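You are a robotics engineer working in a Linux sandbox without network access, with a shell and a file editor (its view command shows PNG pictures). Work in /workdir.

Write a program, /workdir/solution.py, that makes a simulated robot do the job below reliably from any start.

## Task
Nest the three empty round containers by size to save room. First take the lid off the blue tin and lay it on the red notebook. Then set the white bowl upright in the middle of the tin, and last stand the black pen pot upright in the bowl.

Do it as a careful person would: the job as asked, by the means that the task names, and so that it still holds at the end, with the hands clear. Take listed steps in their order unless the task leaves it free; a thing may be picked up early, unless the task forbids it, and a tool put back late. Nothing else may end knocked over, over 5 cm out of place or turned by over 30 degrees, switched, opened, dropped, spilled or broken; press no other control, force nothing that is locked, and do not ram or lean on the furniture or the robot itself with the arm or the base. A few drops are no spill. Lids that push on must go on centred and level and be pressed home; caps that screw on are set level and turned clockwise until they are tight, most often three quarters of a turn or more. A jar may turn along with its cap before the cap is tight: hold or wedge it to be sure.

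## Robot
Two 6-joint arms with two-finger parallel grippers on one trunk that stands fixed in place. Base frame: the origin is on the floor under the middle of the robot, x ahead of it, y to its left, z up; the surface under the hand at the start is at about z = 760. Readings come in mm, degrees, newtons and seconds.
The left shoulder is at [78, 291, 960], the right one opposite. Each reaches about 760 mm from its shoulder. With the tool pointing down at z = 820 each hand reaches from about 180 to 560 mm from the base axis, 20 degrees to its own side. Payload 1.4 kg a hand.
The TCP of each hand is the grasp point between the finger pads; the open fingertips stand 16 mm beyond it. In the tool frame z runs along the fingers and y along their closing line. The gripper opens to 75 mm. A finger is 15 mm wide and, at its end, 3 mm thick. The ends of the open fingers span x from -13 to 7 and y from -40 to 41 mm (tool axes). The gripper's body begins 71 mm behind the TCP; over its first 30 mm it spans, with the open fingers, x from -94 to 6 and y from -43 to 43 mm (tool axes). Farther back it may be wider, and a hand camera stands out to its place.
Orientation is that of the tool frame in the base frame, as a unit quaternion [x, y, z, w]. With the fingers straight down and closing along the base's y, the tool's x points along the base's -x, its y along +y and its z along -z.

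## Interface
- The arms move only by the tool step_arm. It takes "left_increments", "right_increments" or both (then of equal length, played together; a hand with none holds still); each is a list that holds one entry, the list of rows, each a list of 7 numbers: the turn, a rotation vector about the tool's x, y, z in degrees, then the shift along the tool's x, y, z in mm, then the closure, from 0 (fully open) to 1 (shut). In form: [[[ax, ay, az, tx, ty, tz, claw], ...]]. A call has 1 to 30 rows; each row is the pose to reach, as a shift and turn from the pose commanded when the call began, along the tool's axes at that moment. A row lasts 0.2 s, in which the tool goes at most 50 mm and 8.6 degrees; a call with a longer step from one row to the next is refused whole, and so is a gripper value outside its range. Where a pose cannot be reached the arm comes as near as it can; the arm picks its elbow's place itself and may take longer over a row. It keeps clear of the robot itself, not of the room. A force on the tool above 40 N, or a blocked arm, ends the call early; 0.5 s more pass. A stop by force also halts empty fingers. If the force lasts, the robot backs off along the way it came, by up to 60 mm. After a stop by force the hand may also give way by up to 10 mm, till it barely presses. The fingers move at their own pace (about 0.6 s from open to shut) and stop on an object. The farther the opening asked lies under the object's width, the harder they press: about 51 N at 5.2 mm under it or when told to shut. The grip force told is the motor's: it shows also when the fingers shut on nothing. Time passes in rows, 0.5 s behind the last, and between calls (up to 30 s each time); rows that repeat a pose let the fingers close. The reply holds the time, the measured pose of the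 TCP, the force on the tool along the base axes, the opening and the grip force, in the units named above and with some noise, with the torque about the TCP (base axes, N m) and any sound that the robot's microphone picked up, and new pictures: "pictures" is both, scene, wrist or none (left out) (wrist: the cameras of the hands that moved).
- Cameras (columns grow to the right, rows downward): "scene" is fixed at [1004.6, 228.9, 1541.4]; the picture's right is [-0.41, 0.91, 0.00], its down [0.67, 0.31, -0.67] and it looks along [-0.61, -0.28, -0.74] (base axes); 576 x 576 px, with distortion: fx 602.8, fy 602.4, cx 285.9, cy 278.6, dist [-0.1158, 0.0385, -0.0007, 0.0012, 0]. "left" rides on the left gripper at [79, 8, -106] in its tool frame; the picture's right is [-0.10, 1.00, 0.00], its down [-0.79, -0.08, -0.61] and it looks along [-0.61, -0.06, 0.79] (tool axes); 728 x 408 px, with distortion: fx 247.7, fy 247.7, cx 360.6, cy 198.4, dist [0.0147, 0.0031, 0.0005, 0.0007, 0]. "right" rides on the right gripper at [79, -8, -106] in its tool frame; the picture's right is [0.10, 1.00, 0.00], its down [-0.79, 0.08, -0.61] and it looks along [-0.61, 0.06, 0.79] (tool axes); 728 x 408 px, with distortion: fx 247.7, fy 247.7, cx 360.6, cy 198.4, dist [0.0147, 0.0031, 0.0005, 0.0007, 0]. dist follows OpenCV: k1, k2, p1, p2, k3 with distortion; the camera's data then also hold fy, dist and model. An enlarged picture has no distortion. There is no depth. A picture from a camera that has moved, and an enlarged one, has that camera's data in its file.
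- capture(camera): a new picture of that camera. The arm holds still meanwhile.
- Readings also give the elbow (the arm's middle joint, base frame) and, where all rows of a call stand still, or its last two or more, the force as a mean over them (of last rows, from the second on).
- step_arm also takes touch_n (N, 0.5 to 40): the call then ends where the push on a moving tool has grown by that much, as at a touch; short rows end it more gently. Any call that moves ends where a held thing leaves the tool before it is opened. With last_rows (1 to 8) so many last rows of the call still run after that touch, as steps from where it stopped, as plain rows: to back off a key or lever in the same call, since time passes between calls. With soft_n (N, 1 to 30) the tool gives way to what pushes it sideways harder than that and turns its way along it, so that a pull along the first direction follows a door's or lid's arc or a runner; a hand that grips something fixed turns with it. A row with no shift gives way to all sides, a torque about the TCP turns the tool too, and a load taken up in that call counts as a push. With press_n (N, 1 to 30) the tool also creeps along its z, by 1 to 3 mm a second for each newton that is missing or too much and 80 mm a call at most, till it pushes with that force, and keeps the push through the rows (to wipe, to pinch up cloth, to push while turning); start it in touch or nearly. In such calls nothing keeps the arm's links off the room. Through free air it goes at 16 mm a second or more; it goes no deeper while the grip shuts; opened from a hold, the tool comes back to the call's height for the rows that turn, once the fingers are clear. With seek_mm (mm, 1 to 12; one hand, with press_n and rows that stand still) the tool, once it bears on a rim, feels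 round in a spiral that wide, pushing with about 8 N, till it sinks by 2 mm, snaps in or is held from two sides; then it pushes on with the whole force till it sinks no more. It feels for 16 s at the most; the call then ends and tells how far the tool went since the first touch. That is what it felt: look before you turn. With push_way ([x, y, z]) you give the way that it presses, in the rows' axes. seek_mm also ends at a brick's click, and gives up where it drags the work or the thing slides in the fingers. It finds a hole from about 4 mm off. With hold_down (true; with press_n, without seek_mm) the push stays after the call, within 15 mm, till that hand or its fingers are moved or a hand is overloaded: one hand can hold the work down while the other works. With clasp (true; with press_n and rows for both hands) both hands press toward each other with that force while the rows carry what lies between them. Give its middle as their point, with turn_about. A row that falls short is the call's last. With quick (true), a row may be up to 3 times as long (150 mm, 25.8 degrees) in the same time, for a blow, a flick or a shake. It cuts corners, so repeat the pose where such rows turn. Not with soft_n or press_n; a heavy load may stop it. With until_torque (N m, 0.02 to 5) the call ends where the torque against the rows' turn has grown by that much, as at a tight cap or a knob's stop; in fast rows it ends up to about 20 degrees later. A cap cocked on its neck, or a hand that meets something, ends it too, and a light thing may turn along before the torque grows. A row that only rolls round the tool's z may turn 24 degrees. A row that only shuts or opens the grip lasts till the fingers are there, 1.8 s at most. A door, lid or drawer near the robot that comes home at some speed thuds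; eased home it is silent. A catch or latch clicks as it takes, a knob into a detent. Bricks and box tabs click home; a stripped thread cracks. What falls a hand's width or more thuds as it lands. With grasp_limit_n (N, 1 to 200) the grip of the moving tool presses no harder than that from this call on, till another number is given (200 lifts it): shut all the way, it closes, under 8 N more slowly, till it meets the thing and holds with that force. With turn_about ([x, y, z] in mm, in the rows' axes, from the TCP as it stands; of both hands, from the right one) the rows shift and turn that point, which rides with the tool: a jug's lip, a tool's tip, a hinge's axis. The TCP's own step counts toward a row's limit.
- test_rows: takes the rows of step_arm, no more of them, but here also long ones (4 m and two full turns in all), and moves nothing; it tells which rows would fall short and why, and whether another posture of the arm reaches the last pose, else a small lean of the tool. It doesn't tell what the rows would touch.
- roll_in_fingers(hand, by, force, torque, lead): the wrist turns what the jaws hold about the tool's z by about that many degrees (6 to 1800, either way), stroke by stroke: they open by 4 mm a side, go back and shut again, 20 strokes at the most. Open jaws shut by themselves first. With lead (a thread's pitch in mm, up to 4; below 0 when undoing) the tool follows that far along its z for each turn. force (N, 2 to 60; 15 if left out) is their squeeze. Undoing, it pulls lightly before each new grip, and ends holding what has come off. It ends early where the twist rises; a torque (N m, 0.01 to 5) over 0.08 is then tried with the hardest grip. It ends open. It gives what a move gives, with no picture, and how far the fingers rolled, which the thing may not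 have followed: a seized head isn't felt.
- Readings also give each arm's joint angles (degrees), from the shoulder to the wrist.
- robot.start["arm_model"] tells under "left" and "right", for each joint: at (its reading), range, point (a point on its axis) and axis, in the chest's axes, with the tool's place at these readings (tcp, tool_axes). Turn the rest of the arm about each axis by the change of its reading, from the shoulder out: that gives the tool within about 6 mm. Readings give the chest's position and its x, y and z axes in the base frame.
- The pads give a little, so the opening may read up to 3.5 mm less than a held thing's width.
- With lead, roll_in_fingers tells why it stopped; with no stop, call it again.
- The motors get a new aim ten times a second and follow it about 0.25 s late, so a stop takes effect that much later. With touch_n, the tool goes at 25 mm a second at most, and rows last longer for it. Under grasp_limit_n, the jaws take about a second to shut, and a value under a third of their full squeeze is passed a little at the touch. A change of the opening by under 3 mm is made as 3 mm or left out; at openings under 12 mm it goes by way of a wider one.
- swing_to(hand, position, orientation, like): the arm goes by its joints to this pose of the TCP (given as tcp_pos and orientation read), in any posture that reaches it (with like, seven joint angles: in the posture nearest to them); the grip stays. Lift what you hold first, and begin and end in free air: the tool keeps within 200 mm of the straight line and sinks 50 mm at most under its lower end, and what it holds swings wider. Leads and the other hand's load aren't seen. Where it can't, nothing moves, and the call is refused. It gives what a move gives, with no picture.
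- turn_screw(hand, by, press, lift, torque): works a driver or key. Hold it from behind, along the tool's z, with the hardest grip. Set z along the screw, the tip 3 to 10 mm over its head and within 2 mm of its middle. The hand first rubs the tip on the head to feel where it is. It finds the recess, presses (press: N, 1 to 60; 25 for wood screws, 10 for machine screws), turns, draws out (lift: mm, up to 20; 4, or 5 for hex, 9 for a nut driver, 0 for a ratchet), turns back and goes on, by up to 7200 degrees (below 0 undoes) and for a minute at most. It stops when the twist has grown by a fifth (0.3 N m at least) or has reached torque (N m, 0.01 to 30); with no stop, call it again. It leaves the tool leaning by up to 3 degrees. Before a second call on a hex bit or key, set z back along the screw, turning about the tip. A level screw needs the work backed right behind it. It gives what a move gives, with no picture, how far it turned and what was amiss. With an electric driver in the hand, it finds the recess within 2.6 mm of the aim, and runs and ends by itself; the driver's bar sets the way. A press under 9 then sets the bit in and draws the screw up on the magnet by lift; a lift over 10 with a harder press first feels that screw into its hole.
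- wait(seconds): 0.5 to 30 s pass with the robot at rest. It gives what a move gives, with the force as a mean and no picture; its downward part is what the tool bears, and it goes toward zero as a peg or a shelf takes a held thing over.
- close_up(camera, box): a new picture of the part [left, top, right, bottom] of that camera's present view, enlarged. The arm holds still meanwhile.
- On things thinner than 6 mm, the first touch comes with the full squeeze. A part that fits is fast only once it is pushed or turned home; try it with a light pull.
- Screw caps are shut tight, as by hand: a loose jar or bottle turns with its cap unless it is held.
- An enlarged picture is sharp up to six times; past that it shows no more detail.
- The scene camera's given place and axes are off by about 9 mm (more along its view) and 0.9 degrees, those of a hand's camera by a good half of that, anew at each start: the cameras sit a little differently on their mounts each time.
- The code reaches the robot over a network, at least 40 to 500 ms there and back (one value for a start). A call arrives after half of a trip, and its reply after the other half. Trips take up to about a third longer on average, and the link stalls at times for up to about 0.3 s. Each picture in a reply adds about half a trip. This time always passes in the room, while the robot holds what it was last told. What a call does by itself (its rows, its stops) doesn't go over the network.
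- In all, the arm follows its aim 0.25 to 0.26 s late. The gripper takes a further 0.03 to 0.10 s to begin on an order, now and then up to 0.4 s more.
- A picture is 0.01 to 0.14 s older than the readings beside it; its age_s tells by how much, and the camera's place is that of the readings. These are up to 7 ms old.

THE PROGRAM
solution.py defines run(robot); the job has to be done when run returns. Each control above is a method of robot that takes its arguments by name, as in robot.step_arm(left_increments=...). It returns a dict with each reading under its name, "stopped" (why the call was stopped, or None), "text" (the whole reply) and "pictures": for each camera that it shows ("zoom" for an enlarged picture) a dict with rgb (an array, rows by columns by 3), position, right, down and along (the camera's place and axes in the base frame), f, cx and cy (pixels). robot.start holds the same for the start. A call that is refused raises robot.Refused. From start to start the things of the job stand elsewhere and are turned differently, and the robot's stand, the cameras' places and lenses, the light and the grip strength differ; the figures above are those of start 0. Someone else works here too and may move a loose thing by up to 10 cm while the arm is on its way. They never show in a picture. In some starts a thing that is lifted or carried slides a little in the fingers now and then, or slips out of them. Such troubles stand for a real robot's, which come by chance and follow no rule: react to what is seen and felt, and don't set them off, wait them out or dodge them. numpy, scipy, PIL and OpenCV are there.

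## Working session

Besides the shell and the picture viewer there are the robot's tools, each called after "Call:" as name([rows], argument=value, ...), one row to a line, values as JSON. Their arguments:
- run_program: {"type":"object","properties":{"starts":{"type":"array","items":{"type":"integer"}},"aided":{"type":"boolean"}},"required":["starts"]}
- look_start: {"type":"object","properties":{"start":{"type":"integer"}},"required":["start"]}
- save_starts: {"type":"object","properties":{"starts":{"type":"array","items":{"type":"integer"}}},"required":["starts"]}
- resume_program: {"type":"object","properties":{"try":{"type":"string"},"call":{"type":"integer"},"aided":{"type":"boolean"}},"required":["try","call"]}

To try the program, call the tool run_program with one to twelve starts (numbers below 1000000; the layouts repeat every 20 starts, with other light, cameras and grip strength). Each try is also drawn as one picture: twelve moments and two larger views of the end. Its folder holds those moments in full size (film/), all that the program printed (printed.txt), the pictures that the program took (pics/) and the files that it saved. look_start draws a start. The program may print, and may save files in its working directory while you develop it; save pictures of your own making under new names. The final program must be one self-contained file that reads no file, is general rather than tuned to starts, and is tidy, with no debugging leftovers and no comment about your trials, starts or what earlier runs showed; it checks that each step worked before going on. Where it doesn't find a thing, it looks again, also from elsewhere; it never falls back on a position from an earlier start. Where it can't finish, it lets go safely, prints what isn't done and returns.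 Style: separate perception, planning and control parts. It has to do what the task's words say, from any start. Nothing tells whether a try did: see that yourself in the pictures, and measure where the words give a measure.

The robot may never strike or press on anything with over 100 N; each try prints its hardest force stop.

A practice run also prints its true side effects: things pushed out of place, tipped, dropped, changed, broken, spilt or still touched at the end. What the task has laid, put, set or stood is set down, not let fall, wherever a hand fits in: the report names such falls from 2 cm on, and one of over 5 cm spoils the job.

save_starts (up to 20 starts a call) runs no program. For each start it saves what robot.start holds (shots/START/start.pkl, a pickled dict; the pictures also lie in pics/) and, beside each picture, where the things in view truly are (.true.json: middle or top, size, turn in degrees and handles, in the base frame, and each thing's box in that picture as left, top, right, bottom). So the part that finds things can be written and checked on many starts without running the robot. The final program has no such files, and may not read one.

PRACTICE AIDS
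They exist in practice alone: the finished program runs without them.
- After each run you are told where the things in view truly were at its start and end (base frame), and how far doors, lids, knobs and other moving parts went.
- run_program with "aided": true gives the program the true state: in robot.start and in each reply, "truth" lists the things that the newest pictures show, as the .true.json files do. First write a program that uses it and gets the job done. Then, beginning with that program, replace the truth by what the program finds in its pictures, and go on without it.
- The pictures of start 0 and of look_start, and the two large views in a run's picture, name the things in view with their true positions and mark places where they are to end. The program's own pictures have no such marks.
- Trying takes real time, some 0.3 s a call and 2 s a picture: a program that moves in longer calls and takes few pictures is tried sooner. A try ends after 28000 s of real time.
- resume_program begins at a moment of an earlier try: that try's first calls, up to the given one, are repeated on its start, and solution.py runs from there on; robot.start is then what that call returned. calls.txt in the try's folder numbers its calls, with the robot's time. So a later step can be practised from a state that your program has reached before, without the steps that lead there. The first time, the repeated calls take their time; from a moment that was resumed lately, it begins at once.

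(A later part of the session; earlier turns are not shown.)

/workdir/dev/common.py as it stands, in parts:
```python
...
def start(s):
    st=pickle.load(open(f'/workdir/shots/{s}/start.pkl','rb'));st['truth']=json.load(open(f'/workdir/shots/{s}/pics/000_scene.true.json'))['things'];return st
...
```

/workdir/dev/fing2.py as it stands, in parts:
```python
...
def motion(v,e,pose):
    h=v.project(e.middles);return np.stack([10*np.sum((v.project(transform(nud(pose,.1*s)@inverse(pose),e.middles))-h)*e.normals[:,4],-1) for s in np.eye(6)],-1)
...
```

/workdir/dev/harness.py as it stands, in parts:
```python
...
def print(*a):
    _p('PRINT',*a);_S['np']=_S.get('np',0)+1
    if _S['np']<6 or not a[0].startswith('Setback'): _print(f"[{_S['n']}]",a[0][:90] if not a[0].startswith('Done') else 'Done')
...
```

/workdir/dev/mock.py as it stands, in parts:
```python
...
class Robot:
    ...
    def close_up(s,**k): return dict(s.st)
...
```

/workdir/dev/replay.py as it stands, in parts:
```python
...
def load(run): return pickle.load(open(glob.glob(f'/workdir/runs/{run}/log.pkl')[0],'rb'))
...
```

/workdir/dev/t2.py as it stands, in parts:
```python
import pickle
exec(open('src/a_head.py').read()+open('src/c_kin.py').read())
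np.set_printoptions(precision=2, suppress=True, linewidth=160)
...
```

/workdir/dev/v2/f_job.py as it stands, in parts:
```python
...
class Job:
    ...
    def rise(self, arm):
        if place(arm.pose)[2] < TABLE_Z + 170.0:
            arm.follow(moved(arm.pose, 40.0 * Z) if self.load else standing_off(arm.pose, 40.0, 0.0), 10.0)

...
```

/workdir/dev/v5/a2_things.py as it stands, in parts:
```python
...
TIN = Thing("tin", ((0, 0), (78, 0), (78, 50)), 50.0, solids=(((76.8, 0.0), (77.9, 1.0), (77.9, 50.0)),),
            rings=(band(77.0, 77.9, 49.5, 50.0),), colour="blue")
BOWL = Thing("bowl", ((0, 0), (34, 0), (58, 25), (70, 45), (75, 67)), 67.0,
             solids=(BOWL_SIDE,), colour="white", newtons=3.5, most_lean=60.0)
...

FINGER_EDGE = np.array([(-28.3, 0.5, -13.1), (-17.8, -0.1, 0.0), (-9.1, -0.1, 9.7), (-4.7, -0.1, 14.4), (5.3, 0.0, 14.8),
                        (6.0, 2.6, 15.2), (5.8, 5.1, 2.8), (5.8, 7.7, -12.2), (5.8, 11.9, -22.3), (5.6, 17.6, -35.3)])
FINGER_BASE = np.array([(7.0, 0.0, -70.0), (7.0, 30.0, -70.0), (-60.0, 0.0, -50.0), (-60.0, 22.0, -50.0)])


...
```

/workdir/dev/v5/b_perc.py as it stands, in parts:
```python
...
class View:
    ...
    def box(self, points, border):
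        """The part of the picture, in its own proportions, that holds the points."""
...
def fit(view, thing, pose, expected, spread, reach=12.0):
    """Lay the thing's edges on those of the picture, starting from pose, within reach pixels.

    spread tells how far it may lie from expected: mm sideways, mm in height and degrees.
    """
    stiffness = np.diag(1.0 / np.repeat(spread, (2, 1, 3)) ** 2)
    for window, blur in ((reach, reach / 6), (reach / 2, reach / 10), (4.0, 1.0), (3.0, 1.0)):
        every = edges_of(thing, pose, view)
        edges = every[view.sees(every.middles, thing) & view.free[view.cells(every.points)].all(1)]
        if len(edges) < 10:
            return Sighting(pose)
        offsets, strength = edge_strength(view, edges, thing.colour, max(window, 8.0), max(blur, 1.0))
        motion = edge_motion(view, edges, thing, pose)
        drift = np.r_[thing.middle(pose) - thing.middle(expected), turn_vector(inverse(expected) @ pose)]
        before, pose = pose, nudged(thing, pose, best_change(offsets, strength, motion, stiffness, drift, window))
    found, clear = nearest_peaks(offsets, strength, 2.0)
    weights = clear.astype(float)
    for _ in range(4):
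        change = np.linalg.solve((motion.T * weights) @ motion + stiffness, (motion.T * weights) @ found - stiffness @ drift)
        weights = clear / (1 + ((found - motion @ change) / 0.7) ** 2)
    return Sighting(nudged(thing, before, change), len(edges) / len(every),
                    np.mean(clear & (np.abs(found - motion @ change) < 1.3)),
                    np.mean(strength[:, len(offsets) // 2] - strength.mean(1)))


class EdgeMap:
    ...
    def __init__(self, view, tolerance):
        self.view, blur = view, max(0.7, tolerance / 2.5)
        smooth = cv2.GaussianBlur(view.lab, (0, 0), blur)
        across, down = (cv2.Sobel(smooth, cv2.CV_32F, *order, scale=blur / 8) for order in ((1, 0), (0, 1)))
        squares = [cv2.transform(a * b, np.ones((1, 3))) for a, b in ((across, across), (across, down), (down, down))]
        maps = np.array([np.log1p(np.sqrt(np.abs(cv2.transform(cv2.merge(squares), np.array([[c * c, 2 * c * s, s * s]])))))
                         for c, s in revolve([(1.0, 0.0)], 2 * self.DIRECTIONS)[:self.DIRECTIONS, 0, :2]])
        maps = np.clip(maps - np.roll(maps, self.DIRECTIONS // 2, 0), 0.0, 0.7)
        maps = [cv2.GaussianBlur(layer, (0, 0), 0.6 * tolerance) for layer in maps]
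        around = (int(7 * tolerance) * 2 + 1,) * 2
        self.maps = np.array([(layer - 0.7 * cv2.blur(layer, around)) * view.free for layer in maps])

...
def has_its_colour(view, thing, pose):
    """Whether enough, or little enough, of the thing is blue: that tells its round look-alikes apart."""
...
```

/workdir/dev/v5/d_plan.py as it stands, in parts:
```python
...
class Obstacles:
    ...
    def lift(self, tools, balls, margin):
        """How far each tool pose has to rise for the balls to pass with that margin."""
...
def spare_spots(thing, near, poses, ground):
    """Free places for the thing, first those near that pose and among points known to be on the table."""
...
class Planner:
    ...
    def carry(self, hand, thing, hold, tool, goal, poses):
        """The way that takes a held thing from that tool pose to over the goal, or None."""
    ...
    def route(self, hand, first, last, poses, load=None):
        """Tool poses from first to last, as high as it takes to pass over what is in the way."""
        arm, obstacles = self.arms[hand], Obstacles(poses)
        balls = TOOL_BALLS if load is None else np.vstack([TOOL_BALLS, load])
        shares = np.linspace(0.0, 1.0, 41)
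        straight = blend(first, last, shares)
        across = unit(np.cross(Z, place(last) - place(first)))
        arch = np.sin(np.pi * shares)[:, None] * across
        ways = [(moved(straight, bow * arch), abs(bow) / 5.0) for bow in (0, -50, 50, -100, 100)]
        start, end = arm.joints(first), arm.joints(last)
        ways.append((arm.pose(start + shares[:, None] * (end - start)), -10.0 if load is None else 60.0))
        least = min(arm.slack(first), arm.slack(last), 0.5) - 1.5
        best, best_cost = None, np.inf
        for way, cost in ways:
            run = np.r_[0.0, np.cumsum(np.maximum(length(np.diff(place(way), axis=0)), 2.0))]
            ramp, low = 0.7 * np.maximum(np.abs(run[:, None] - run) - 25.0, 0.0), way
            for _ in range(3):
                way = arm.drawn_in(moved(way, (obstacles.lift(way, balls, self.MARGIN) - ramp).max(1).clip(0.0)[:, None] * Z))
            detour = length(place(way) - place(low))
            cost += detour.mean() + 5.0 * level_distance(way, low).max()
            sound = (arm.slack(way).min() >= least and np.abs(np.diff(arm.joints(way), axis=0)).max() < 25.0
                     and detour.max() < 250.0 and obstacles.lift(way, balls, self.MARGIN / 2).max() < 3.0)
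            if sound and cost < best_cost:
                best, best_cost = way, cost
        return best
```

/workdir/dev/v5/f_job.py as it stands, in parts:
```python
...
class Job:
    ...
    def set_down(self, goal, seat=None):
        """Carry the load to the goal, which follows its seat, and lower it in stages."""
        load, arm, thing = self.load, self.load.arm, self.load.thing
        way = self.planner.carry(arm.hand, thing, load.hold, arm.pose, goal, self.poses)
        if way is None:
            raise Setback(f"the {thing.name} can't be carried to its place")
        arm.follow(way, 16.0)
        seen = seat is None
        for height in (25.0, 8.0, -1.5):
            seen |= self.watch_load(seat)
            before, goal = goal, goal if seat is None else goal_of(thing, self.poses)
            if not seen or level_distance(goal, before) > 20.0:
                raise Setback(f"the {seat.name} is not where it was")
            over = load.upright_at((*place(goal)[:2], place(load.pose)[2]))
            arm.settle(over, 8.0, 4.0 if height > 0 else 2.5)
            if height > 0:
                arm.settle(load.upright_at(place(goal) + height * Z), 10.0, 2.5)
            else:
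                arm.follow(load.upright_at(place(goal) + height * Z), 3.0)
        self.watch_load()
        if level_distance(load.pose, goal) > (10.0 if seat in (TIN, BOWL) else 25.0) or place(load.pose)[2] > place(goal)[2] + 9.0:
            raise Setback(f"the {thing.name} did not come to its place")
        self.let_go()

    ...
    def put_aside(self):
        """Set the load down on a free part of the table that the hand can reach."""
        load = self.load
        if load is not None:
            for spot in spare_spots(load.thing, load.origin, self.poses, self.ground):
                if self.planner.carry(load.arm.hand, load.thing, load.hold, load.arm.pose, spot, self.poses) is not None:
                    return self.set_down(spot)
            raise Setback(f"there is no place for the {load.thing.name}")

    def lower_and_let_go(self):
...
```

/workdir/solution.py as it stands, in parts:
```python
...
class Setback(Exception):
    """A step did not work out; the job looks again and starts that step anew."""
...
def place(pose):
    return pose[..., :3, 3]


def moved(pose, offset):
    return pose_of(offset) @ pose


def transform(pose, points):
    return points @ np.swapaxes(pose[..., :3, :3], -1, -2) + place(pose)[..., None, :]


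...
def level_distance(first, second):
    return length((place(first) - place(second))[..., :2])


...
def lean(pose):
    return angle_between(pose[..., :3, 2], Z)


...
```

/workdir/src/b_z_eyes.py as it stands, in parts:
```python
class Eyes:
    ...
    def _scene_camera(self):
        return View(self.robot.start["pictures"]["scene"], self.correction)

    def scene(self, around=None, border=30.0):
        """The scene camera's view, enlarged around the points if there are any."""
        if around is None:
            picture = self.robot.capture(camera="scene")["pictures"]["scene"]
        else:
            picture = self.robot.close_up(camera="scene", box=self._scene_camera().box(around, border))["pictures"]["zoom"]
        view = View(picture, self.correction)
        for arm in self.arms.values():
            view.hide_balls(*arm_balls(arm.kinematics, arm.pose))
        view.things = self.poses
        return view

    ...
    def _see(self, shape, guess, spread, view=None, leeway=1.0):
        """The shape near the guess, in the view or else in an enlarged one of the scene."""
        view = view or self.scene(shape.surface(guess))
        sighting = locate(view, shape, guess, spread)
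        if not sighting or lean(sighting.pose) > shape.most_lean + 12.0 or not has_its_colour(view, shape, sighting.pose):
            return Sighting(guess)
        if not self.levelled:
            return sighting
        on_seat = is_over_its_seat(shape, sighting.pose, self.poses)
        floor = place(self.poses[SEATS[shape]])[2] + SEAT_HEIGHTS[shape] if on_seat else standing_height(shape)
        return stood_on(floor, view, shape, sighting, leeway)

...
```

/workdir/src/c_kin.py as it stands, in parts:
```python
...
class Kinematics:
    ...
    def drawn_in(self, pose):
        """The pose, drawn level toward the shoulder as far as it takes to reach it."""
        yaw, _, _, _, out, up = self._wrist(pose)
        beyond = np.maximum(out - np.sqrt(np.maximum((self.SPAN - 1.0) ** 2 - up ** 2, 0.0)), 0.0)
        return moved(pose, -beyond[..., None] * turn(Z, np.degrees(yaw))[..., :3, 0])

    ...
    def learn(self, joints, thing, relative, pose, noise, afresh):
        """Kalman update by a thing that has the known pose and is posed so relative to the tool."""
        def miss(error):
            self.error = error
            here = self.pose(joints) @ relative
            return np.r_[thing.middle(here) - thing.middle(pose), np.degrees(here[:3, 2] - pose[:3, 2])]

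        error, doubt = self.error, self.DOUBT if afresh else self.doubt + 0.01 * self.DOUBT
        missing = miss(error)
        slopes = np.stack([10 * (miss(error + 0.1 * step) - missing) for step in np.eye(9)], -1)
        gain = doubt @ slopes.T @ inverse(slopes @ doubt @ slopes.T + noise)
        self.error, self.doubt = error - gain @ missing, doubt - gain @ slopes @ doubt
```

```bash
cd /workdir; python3 - <<'EOF'
import re
def rep(path, old, new):
    s = open(path).read()
    assert s.count(old) == 1, (path, old)
    open(path, 'w').write(s.replace(old, new))

rep('src/a2_things.py',
'''FINGER_EDGE = np.array([(-28.3, 0.5, -13.1), (-17.8, -0.1, 0.0), (-9.1, -0.1, 9.7), (-4.7, -0.1, 14.4), (5.3, 0.0, 14.8),
                        (6.0, 2.6, 15.2), (5.8, 5.1, 2.8), (5.8, 7.7, -12.2), (5.8, 11.9, -22.3), (5.6, 17.6, -35.3)])
''',
'''FINGER_EDGE = np.array([(-28.3, 0.5, -13.1), (-17.8, -0.1, 0.0), (-9.1, -0.1, 9.7), (-4.7, -0.1, 14.4),
                        (5.3, 0.0, 14.8), (6.0, 2.6, 15.2), (5.8, 5.1, 2.8), (5.8, 7.7, -12.2),
                        (5.8, 11.9, -22.3), (5.6, 17.6, -35.3)])
''')
rep('src/b_perc.py',
'''        change = np.linalg.solve((motion.T * weights) @ motion + stiffness, (motion.T * weights) @ found - stiffness @ drift)
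''',
'''        weighted = motion.T * weights
        change = np.linalg.solve(weighted @ motion + stiffness, weighted @ found - stiffness @ drift)
''')
rep('src/b_perc.py',
'''        squares = [cv2.transform(a * b, np.ones((1, 3))) for a, b in ((across, across), (across, down), (down, down))]
        maps = np.array([np.log1p(np.sqrt(np.abs(cv2.transform(cv2.merge(squares), np.array([[c * c, 2 * c * s, s * s]])))))
''',
'''        squares = cv2.merge([cv2.transform(product, np.ones((1, 3)))
                             for product in (across * across, across * down, down * down)])
        maps = np.array([np.log1p(np.sqrt(np.abs(cv2.transform(squares, np.array([[c * c, 2 * c * s, s * s]])))))
''')
rep('src/b_z_eyes.py',
'''            picture = self.robot.close_up(camera="scene", box=self._scene_camera().box(around, border))["pictures"]["zoom"]
''',
'''            box = self._scene_camera().box(around, border)
            picture = self.robot.close_up(camera="scene", box=box)["pictures"]["zoom"]
''')
rep('src/b_z_eyes.py',
'''        if not sighting or lean(sighting.pose) > shape.most_lean + 12.0 or not has_its_colour(view, shape, sighting.pose):
''',
'''        if not (sighting and lean(sighting.pose) <= shape.most_lean + 12.0
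                and has_its_colour(view, shape, sighting.pose)):
''')
rep('src/d_plan.py',
'''                way = arm.drawn_in(moved(way, (obstacles.lift(way, balls, self.MARGIN) - ramp).max(1).clip(0.0)[:, None] * Z))
''',
'''                rise = (obstacles.lift(way, balls, self.MARGIN) - ramp).max(1).clip(0.0)
                way = arm.drawn_in(moved(way, rise[:, None] * Z))
''')
rep('src/f_job.py',
'''        if level_distance(load.pose, goal) > (10.0 if seat in (TIN, BOWL) else 25.0) or place(load.pose)[2] > place(goal)[2] + 9.0:
''',
'''        play = 10.0 if seat in (TIN, BOWL) else 25.0
        if level_distance(load.pose, goal) > play or place(load.pose)[2] > place(goal)[2] + 9.0:
''')
rep('src/f_job.py',
'''        if load is not None:
            for spot in spare_spots(load.thing, load.origin, self.poses, self.ground):
                if self.planner.carry(load.arm.hand, load.thing, load.hold, load.arm.pose, spot, self.poses) is not None:
                    return self.set_down(spot)
            raise Setback(f"there is no place for the {load.thing.name}")
''',
'''        if load is None:
            return
        for spot in spare_spots(load.thing, load.origin, self.poses, self.ground):
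            if self.planner.carry(load.arm.hand, load.thing, load.hold, load.arm.pose, spot, self.poses) is not None:
                self.set_down(spot)
                return
        raise Setback(f"there is no place for the {load.thing.name}")
''')
rep('src/c_kin.py', '''doubt - gain @ slopes @ doubt

''', '''doubt - gain @ slopes @ doubt
''')
s=open('src/c_kin.py').read()
if not s.startswith('\n\n'):
    open('src/c_kin.py','w').write('\n'+s)
EOF
dev/build.sh final; awk 'length>120{print FILENAME":"FNR": "$0}' solution.py; python3 - <<'EOF'
import re
s=open('/workdir/solution.py').read()
print([s[:m.start()].count('\n') for m in re.finditer(r'\n\n\n\n',s)])
print([(s[:m.start()].count('\n')) for m in re.finditer(r'[^\n]\n\n(# ====|class |def )',s)])
EOF
python3 -m pyflakes solution.py 2>&1 | head; rm -rf dev/v6; cp -r src dev/v6; cp solution.py dev/v6/solution.py; md5sum solution.py
```

```text
1525 solution.py
[]
[190, 786, 1135]
python3.13: No module named pyflakes
3097e75744dd6e2bc7c23fd9bd2070ca  solution.py
```

```bash
cd /workdir; sed -n '189,196p;785,792p;1134,1142p' solution.py; for f in src/[a-f]*.py; do echo $f; head -3 $f | cat -A | cut -c1-30; tail -2 $f | cat -A | cut -c1-30; done
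```

```text
# ======================================================================================
# Perception
# ======================================================================================

class View:
    """A picture, its camera (moved by the correction) and what is known to stand in its way."""

    def __init__(self, picture, correction=np.eye(4)):
# ======================================================================================
# Planning
# ======================================================================================

class Kinematics:
    """One arm: base yaw, three pitch joints, wrist yaw and wrist roll.

    error is what the readings miss, as far as it is known: six joint angles and a shift.
# ======================================================================================
# Control
# ======================================================================================

def eased(rows):
    """Shares of a way, one for each row, that start and end gently."""
    return (1 - np.cos(np.pi * np.arange(1, rows + 1) / rows)) / 2


src/a1_head.py
"""Nest the containers: lid on
$
Lengths are in mm, angles in d
    return np.stack(np.broadca
                              
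src/a2_things.py
$
$
# ============================
    """Points of one finger, w
    return tuple((points + ope
src/b_perc.py
$
$
# ============================
    change = np.linalg.solve(r
    return pose_of(view.origin
src/b_z_eyes.py
$
$
class Eyes:$
            self._level([shape
            self.search(NOTEBO
src/c_kin.py
$
$
# ============================
        self.error, self.doubt
$
src/d_plan.py
$
FINGER_OUTLINE = np.array([(7.
FINGER_BALLS = np.array([(x, s
                best, best_cos
        return best$
src/e_ctrl.py
$
$
# ============================
        """Take in that a thin
        self.kinematics.learn(
src/f_job.py
$
$
@dataclass$
def run(robot):$
    Job(robot).run()$
```

Call:
run_program(starts=[100,101,102,103,104,105,106,107,108,109], aided=false)

```text
start 100: the program ran to its end; ended at 325 s after 183 calls; force stops 0; side effects: none; picture: runs/018_start100/film.png
truly, at the start (base frame, mm): notions tin middle [476.0, -37.0, 785.0], turned -135.0 degrees; notebook middle [269.0, -152.0, 766.0], turned 132.0 degrees; button bowl middle [635.0, 177.0, 794.0], turned 34.0 degrees; pen pot middle [745.0, -80.0, 809.0], turned -43.0 degrees; button bowl top [635.0, 177.0, 768.0], turned 34.0 degrees; clear ruler middle [322.0, -596.0, 762.0], turned 121.0 degrees; lid middle [476.0, -37.0, 813.0], turned -135.0 degrees; pattern paper middle [393.0, -646.0, 760.0], its own corners [[226.0, -368.0, 762.0], [199.0, -902.0, 761.0], [557.0, -923.0, 768.0], [582.0, -389.0, 764.0]], 100% lying open
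truly, at the end (base frame, mm): notions tin middle [475.0, -37.0, 785.0], turned -135.0 degrees; notebook middle [269.0, -152.0, 766.0], turned 132.0 degrees; button bowl middle [475.0, -38.0, 801.0], turned 24.0 degrees; pen pot middle [475.0, -38.0, 830.0], turned -14.0 degrees; button bowl top [475.0, -38.0, 775.0], turned 24.0 degrees; clear ruler middle [322.0, -596.0, 762.0], turned 121.0 degrees; pattern paper middle [393.0, -646.0, 760.0], its own corners [[226.0, -368.0, 762.0], [199.0, -902.0, 761.0], [557.0, -923.0, 768.0], [582.0, -389.0, 764.0]], 100% lying open; lid middle [282.0, -147.0, 790.0], turned -105.0 degrees
Setback: the right arm stopped: stopped in row 15 (right hand): the held thing left the tool; the commanded pose is now the measured one.
Setback: the pen pot is no longer in the hand.
Done: the lid lies on the notebook, the bowl stands in the tin and the pen pot in the bowl.

start 101: the program ran to its end; ended at 253 s after 120 calls; force stops 0; side effects: none; picture: runs/018_start101/film.png
truly, at the start (base frame, mm): notions tin middle [513.0, -90.0, 785.0], turned -90.0 degrees; notebook middle [364.0, -330.0, 766.0], turned -32.0 degrees; button bowl middle [423.0, 229.0, 794.0], turned 8.0 degrees; pen pot middle [700.0, 4.0, 809.0], turned -5.0 degrees; button bowl top [423.0, 229.0, 768.0], turned 8.0 degrees; lid middle [513.0, -90.0, 813.0], turned -90.0 degrees
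truly, at the end (base frame, mm): notions tin middle [512.0, -90.0, 785.0], turned -90.0 degrees; notebook middle [364.0, -330.0, 766.0], turned -32.0 degrees; button bowl middle [510.0, -89.0, 801.0], turned -41.0 degrees; pen pot middle [510.0, -89.0, 830.0], turned -3.0 degrees; button bowl top [510.0, -89.0, 775.0], turned -41.0 degrees; lid middle [365.0, -332.0, 790.0], turned -143.0 degrees
Done: the lid lies on the notebook, the bowl stands in the tin and the pen pot in the bowl.

start 102: the program ran to its end; ended at 349 s after 176 calls; force stops 0; side effects: none; picture: runs/018_start102/film.png
truly, at the start (base frame, mm): notions tin middle [511.0, -73.0, 785.0], turned -135.0 degrees; notebook middle [329.0, -288.0, 767.0], turned -165.0 degrees; button bowl middle [733.0, 98.0, 794.0], turned -100.0 degrees; pen pot middle [721.0, -136.0, 809.0], turned -144.0 degrees; button bowl top [733.0, 98.0, 768.0], turned -100.0 degrees; clear ruler middle [357.0, -632.0, 762.0], turned 122.0 degrees; lid middle [511.0, -73.0, 813.0], turned -135.0 degrees; pattern paper middle [429.0, -681.0, 760.0], its own corners [[261.0, -403.0, 761.0], [235.0, -938.0, 761.0], [593.0, -958.0, 768.0], [617.0, -424.0, 764.0]], 100% lying open
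truly, at the end (base frame, mm): notions tin middle [510.0, -73.0, 785.0], turned -135.0 degrees; notebook middle [329.0, -288.0, 766.0], turned -165.0 degrees; button bowl middle [511.0, -72.0, 801.0], turned -106.0 degrees; pen pot middle [511.0, -72.0, 830.0], turned -133.0 degrees; button bowl top [511.0, -72.0, 775.0], turned -106.0 degrees; lid middle [327.0, -286.0, 790.0], turned -128.0 degrees; clear ruler middle [357.0, -632.0, 762.0], turned 122.0 degrees; pattern paper middle [429.0, -681.0, 760.0], its own corners [[261.0, -403.0, 761.0], [235.0, -938.0, 761.0], [593.0, -958.0, 768.0], [617.0, -424.0, 764.0]], 100% lying open
Setback: the left hand does not get to the bowl.
Setback: the bowl is not where it was.
Done: the lid lies on the notebook, the bowl stands in the tin and the pen pot in the bowl.

start 103: the program ran to its end; ended at 193 s after 116 calls; force stops 0; side effects: none; picture: runs/018_start103/film.png
truly, at the start (base frame, mm): notions tin middle [405.0, -108.0, 785.0], turned -135.0 degrees; notebook middle [287.0, -335.0, 767.0], turned 38.0 degrees; button bowl middle [588.0, 145.0, 794.0], turned -166.0 degrees; pen pot middle [669.0, -199.0, 809.0], turned 18.0 degrees; button bowl top [588.0, 145.0, 768.0], turned -166.0 degrees; lid middle [405.0, -108.0, 813.0], turned -135.0 degrees
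truly, at the end (base frame, mm): notions tin middle [405.0, -109.0, 785.0], turned -135.0 degrees; notebook middle [287.0, -335.0, 766.0], turned 38.0 degrees; button bowl middle [403.0, -109.0, 801.0], turned 175.0 degrees; pen pot middle [403.0, -109.0, 830.0], turned 29.0 degrees; button bowl top [403.0, -109.0, 775.0], turned 175.0 degrees; lid middle [296.0, -329.0, 790.0], turned 157.0 degrees; clear ruler middle [251.0, -667.0, 762.0], turned 121.0 degrees; pattern paper middle [323.0, -717.0, 760.0], its own corners [[155.0, -439.0, 762.0], [128.0, -973.0, 761.0], [487.0, -994.0, 768.0], [511.0, -460.0, 764.0]], 100% lying open
Done: the lid lies on the notebook, the bowl stands in the tin and the pen pot in the bowl.

start 104: the program ran to its end; ended at 276 s after 144 calls; force stops 0; side effects: none; picture: runs/018_start104/film.png
truly, at the start (base frame, mm): notions tin middle [476.0, -37.0, 785.0], turned -135.0 degrees; notebook middle [395.0, -276.0, 767.0], turned -15.0 degrees; button bowl middle [686.0, 183.0, 794.0], turned -158.0 degrees; pen pot middle [674.0, -183.0, 809.0], turned 138.0 degrees; button bowl top [686.0, 183.0, 768.0], turned -158.0 degrees; lid middle [476.0, -37.0, 813.0], turned -135.0 degrees
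truly, at the end (base frame, mm): notions tin middle [475.0, -37.0, 785.0], turned -135.0 degrees; notebook middle [395.0, -277.0, 766.0], turned -15.0 degrees; button bowl middle [475.0, -39.0, 801.0], turned -172.0 degrees; pen pot middle [475.0, -38.0, 830.0], turned 174.0 degrees; button bowl top [475.0, -39.0, 775.0], turned -172.0 degrees; clear ruler middle [322.0, -596.0, 762.0], turned 121.0 degrees; lid middle [401.0, -266.0, 790.0], turned -165.0 degrees; pattern paper middle [393.0, -646.0, 760.0], its own corners [[226.0, -368.0, 762.0], [199.0, -902.0, 761.0], [557.0, -923.0, 768.0], [582.0, -389.0, 764.0]], 100% lying open
Setback: the pen pot is not where it was.
Done: the lid lies on the notebook, the bowl stands in the tin and the pen pot in the bowl.

start 105: the program ran to its end; ended at 195 s after 121 calls; force stops 0; side effects: none; picture: runs/018_start105/film.png
truly, at the start (base frame, mm): notions tin middle [405.0, -108.0, 785.0], turned -135.0 degrees; notebook middle [288.0, -308.0, 766.0], turned -111.0 degrees; button bowl middle [542.0, 150.0, 794.0], turned -103.0 degrees; pen pot middle [640.0, -100.0, 809.0], turned 27.0 degrees; button bowl top [542.0, 150.0, 768.0], turned -103.0 degrees; clear ruler middle [251.0, -667.0, 762.0], turned 121.0 degrees; lid middle [405.0, -108.0, 813.0], turned -135.0 degrees; pattern paper middle [323.0, -717.0, 760.0], its own corners [[155.0, -439.0, 762.0], [128.0, -973.0, 761.0], [487.0, -994.0, 768.0], [511.0, -460.0, 764.0]], 100% lying open
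truly, at the end (base frame, mm): notions tin middle [405.0, -108.0, 785.0], turned -135.0 degrees; notebook middle [289.0, -308.0, 766.0], turned -111.0 degrees; button bowl middle [404.0, -110.0, 801.0], turned -123.0 degrees; pen pot middle [405.0, -110.0, 830.0], turned 52.0 degrees; button bowl top [404.0, -110.0, 775.0], turned -123.0 degrees; lid middle [285.0, -310.0, 790.0], turned 165.0 degrees; clear ruler middle [251.0, -667.0, 762.0], turned 121.0 degrees; pattern paper middle [323.0, -717.0, 760.0], its own corners [[155.0, -439.0, 762.0], [128.0, -973.0, 761.0], [487.0, -994.0, 768.0], [511.0, -460.0, 764.0]], 100% lying open
Done: the lid lies on the notebook, the bowl stands in the tin and the pen pot in the bowl.

start 106: the program ran to its end; ended at 242 s after 143 calls; force stops 0; side effects: none; picture: runs/018_start106/film.png
truly, at the start (base frame, mm): notions tin middle [476.0, -37.0, 785.0], turned -135.0 degrees; notebook middle [282.0, -337.0, 767.0], turned -122.0 degrees; button bowl middle [638.0, 214.0, 794.0], turned -135.0 degrees; pen pot middle [721.0, -109.0, 809.0], turned -29.0 degrees; button bowl top [638.0, 214.0, 768.0], turned -135.0 degrees; lid middle [476.0, -37.0, 813.0], turned -135.0 degrees
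truly, at the end (base frame, mm): notions tin middle [475.0, -37.0, 785.0], turned -135.0 degrees; notebook middle [282.0, -337.0, 766.0], turned -122.0 degrees; button bowl middle [474.0, -38.0, 801.0], turned -170.0 degrees; pen pot middle [474.0, -37.0, 830.0], turned -22.0 degrees; button bowl top [474.0, -38.0, 775.0], turned -170.0 degrees; lid middle [288.0, -342.0, 790.0], turned 150.0 degrees; clear ruler middle [322.0, -596.0, 762.0], turned 121.0 degrees; pattern paper middle [393.0, -646.0, 760.0], its own corners [[226.0, -368.0, 760.0], [199.0, -902.0, 761.0], [557.0, -923.0, 768.0], [582.0, -389.0, 764.0]], 100% lying open
Setback: the bowl is not where it was.
Done: the lid lies on the notebook, the bowl stands in the tin and the pen pot in the bowl.

start 107: the program ran to its end; ended at 233 s after 141 calls; force stops 0; side effects: none; picture: runs/018_start107/film.png
truly, at the start (base frame, mm): notions tin middle [476.0, -108.0, 785.0], turned -135.0 degrees; notebook middle [318.0, -326.0, 767.0], turned -35.0 degrees; button bowl middle [687.0, -11.0, 794.0], turned 48.0 degrees; pen pot middle [718.0, -257.0, 809.0], turned -51.0 degrees; button bowl top [687.0, -11.0, 768.0], turned 48.0 degrees; lid middle [476.0, -108.0, 813.0], turned -135.0 degrees
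truly, at the end (base frame, mm): notions tin middle [475.0, -108.0, 785.0], turned -135.0 degrees; notebook middle [318.0, -326.0, 766.0], turned -35.0 degrees; button bowl middle [477.0, -108.0, 801.0], turned 6.0 degrees; pen pot middle [477.0, -108.0, 830.0], turned -37.0 degrees; button bowl top [477.0, -108.0, 775.0], turned 6.0 degrees; lid middle [322.0, -324.0, 790.0], turned 165.0 degrees; clear ruler middle [322.0, -667.0, 762.0], turned 121.0 degrees; pattern paper middle [393.0, -717.0, 760.0], its own corners [[226.0, -439.0, 762.0], [199.0, -973.0, 761.0], [557.0, -994.0, 768.0], [582.0, -460.0, 764.0]], 100% lying open
Setback: the bowl is not where it was.
Done: the lid lies on the notebook, the bowl stands in the tin and the pen pot in the bowl.

start 108: the program ran to its end; ended at 192 s after 120 calls; force stops 0; side effects: none; picture: runs/018_start108/film.png
truly, at the start (base frame, mm): notions tin middle [440.0, -73.0, 785.0], turned -135.0 degrees; notebook middle [283.0, -310.0, 767.0], turned -39.0 degrees; button bowl middle [618.0, 126.0, 794.0], turned -13.0 degrees; pen pot middle [606.0, -155.0, 809.0], turned -69.0 degrees; button bowl top [618.0, 126.0, 768.0], turned -13.0 degrees; lid middle [440.0, -73.0, 813.0], turned -135.0 degrees
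truly, at the end (base frame, mm): notions tin middle [440.0, -72.0, 785.0], turned -135.0 degrees; notebook middle [283.0, -310.0, 766.0], turned -39.0 degrees; button bowl middle [438.0, -72.0, 801.0], turned -25.0 degrees; pen pot middle [438.0, -72.0, 830.0], turned -53.0 degrees; button bowl top [438.0, -72.0, 775.0], turned -25.0 degrees; lid middle [292.0, -304.0, 790.0], turned 150.0 degrees; clear ruler middle [286.0, -632.0, 762.0], turned 121.0 degrees; pattern paper middle [358.0, -681.0, 760.0], its own corners [[191.0, -404.0, 762.0], [164.0, -938.0, 761.0], [522.0, -958.0, 768.0], [546.0, -424.0, 764.0]], 100% lying open
Done: the lid lies on the notebook, the bowl stands in the tin and the pen pot in the bowl.

start 109: the program ran to its end; ended at 217 s after 121 calls; force stops 0; side effects: none; picture: runs/018_start109/film.png
truly, at the start (base frame, mm): notions tin middle [513.0, -190.0, 785.0], turned -90.0 degrees; notebook middle [552.0, -488.0, 766.0], turned -52.0 degrees; button bowl middle [435.0, 63.0, 794.0], turned 22.0 degrees; pen pot middle [667.0, 64.0, 809.0], turned -106.0 degrees; button bowl top [435.0, 63.0, 768.0], turned 22.0 degrees; lid middle [513.0, -190.0, 813.0], turned -90.0 degrees
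truly, at the end (base frame, mm): notions tin middle [513.0, -190.0, 785.0], turned -90.0 degrees; notebook middle [552.0, -488.0, 766.0], turned -52.0 degrees; button bowl middle [514.0, -191.0, 801.0], turned -18.0 degrees; pen pot middle [514.0, -191.0, 830.0], turned -137.0 degrees; button bowl top [514.0, -191.0, 775.0], turned -18.0 degrees; lid middle [551.0, -491.0, 790.0], turned -120.0 degrees
Done: the lid lies on the notebook, the bowl stands in the tin and the pen pot in the bowl.
```

View /workdir/runs/018_start100/film.png

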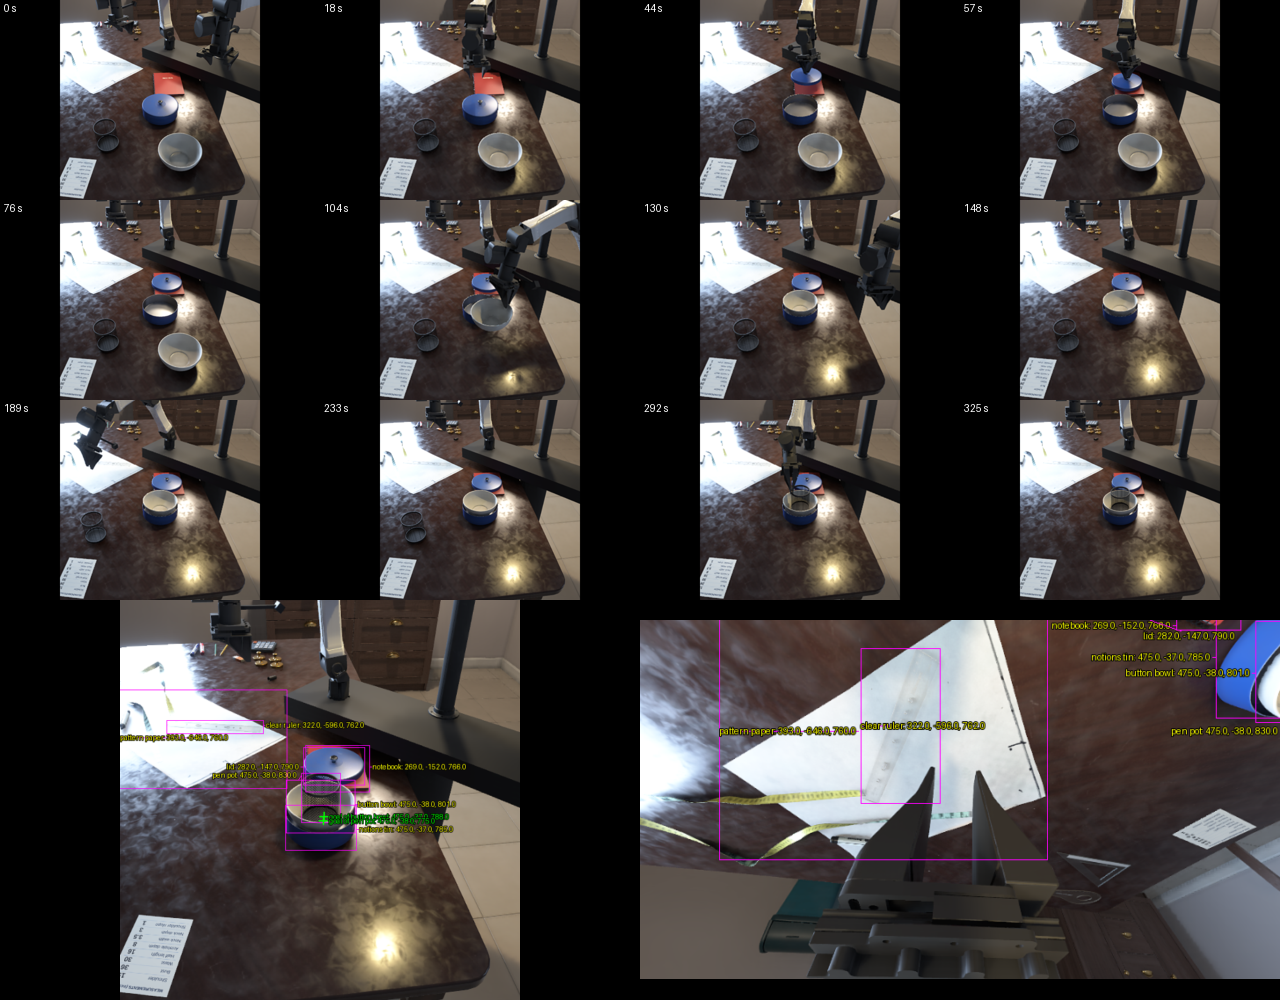

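View /workdir/runs/018_start102/film.png

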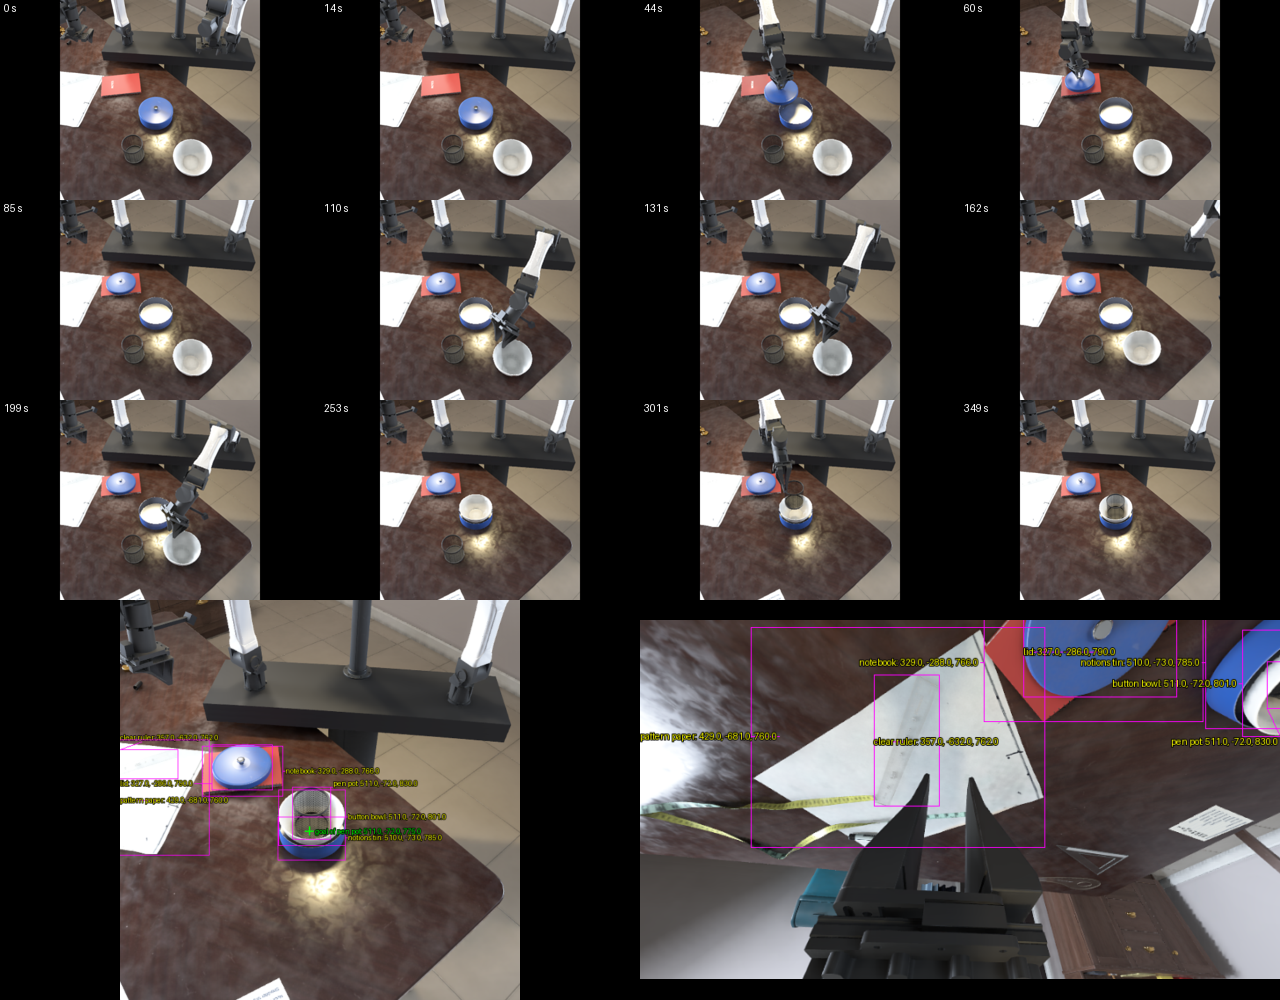

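```bash
cd /workdir; ls runs/018_start102 runs/018_start102/pics | head -120; cut -c1-170 runs/018_start102/calls.txt | sed -n '38,100p'
```

```text
runs/018_start102:
calls.txt
film
film.png
pics
printed.txt
solution.py

runs/018_start102/pics:
000_left.json
000_left.png
000_right.json
000_right.png
000_scene.json
000_scene.png
003_scene.json
003_scene.png
004_zoom.json
004_zoom.png
005_zoom.json
005_zoom.png
006_zoom.json
006_zoom.png
007_zoom.json
007_zoom.png
008_zoom.json
008_zoom.png
009_zoom.json
009_zoom.png
010_zoom.json
010_zoom.png
012_zoom.json
012_zoom.png
013_zoom.json
013_zoom.png
014_scene.json
014_scene.png
017_right.json
017_right.png
019_right.json
019_right.png
022_right.json
022_right.png
027_right.json
027_right.png
028_zoom.json
028_zoom.png
033_right.json
033_right.png
034_zoom.json
034_zoom.png
035_scene.json
035_scene.png
039_right.json
039_right.png
040_zoom.json
040_zoom.png
041_scene.json
041_scene.png
043_right.json
043_right.png
044_zoom.json
044_zoom.png
045_scene.json
045_scene.png
049_right.json
049_right.png
050_zoom.json
050_zoom.png
057_zoom.json
057_zoom.png
058_zoom.json
058_zoom.png
059_zoom.json
059_zoom.png
060_zoom.json
060_zoom.png
061_scene.json
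061_scene.png
065_left.json
065_left.png
067_left.json
067_left.png
073_left.json
073_left.png
087_zoom.json
087_zoom.png
088_zoom.json
088_zoom.png
089_zoom.json
089_zoom.png
090_zoom.json
090_zoom.png
091_scene.json
091_scene.png
095_left.json
095_left.png
097_left.json
097_left.png
103_zoom.json
103_zoom.png
104_zoom.json
104_zoom.png
105_zoom.json
105_zoom.png
106_zoom.json
106_zoom.png
107_scene.json
107_scene.png
108_zoom.json
108_zoom.png
109_zoom.json
109_zoom.png
110_zoom.json
110_zoom.png
111_zoom.json
111_zoom.png
112_zoom.json
112_zoom.png
113_zoom.json
38 67.7 s step_arm
39 70.7 s step_arm
40 70.9 s capture
41 71.5 s close_up
42 73.4 s step_arm
43 75.4 s step_arm
44 78.8 s step_arm
45 84.6 s step_arm
46 84.9 s close_up
47 85.5 s close_up
48 86.3 s close_up
49 86.9 s close_up
50 87.7 s capture
51 92.3 s step_arm
52 96.5 s step_arm
53 96.8 s capture
54 99.8 s step_arm
55 100.1 s capture
56 103.2 s step_arm
57 106.5 s step_arm
58 109.9 s step_arm
59 110.2 s capture
60 113.8 s step_arm
61 117.2 s step_arm
62 120.5 s step_arm
63 123.9 s step_arm
64 127.3 s step_arm
65 128.9 s step_arm
66 131.3 s step_arm
67 135.8 s step_arm
68 140.4 s step_arm
69 140.7 s close_up
70 141.4 s close_up
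71 142.1 s close_up
72 142.8 s close_up
73 143.5 s capture
74 147.7 s step_arm
75 151.5 s step_arm
76 151.8 s capture
77 154.7 s step_arm
78 154.9 s capture
79 156.8 s step_arm
80 158.2 s step_arm
81 162.4 s step_arm
82 166.6 s step_arm
83 166.9 s close_up
84 167.5 s close_up
85 168.2 s close_up
86 168.8 s close_up
87 169.7 s capture
88 170.4 s close_up
89 175.4 s close_up
90 176.1 s close_up
91 176.7 s close_up
92 177.3 s close_up
93 178.1 s close_up
94 178.7 s close_up
95 179.4 s close_up
96 184.2 s step_arm
97 188.4 s step_arm
98 188.7 s capture
99 191.6 s step_arm
100 191.8 s capture
```

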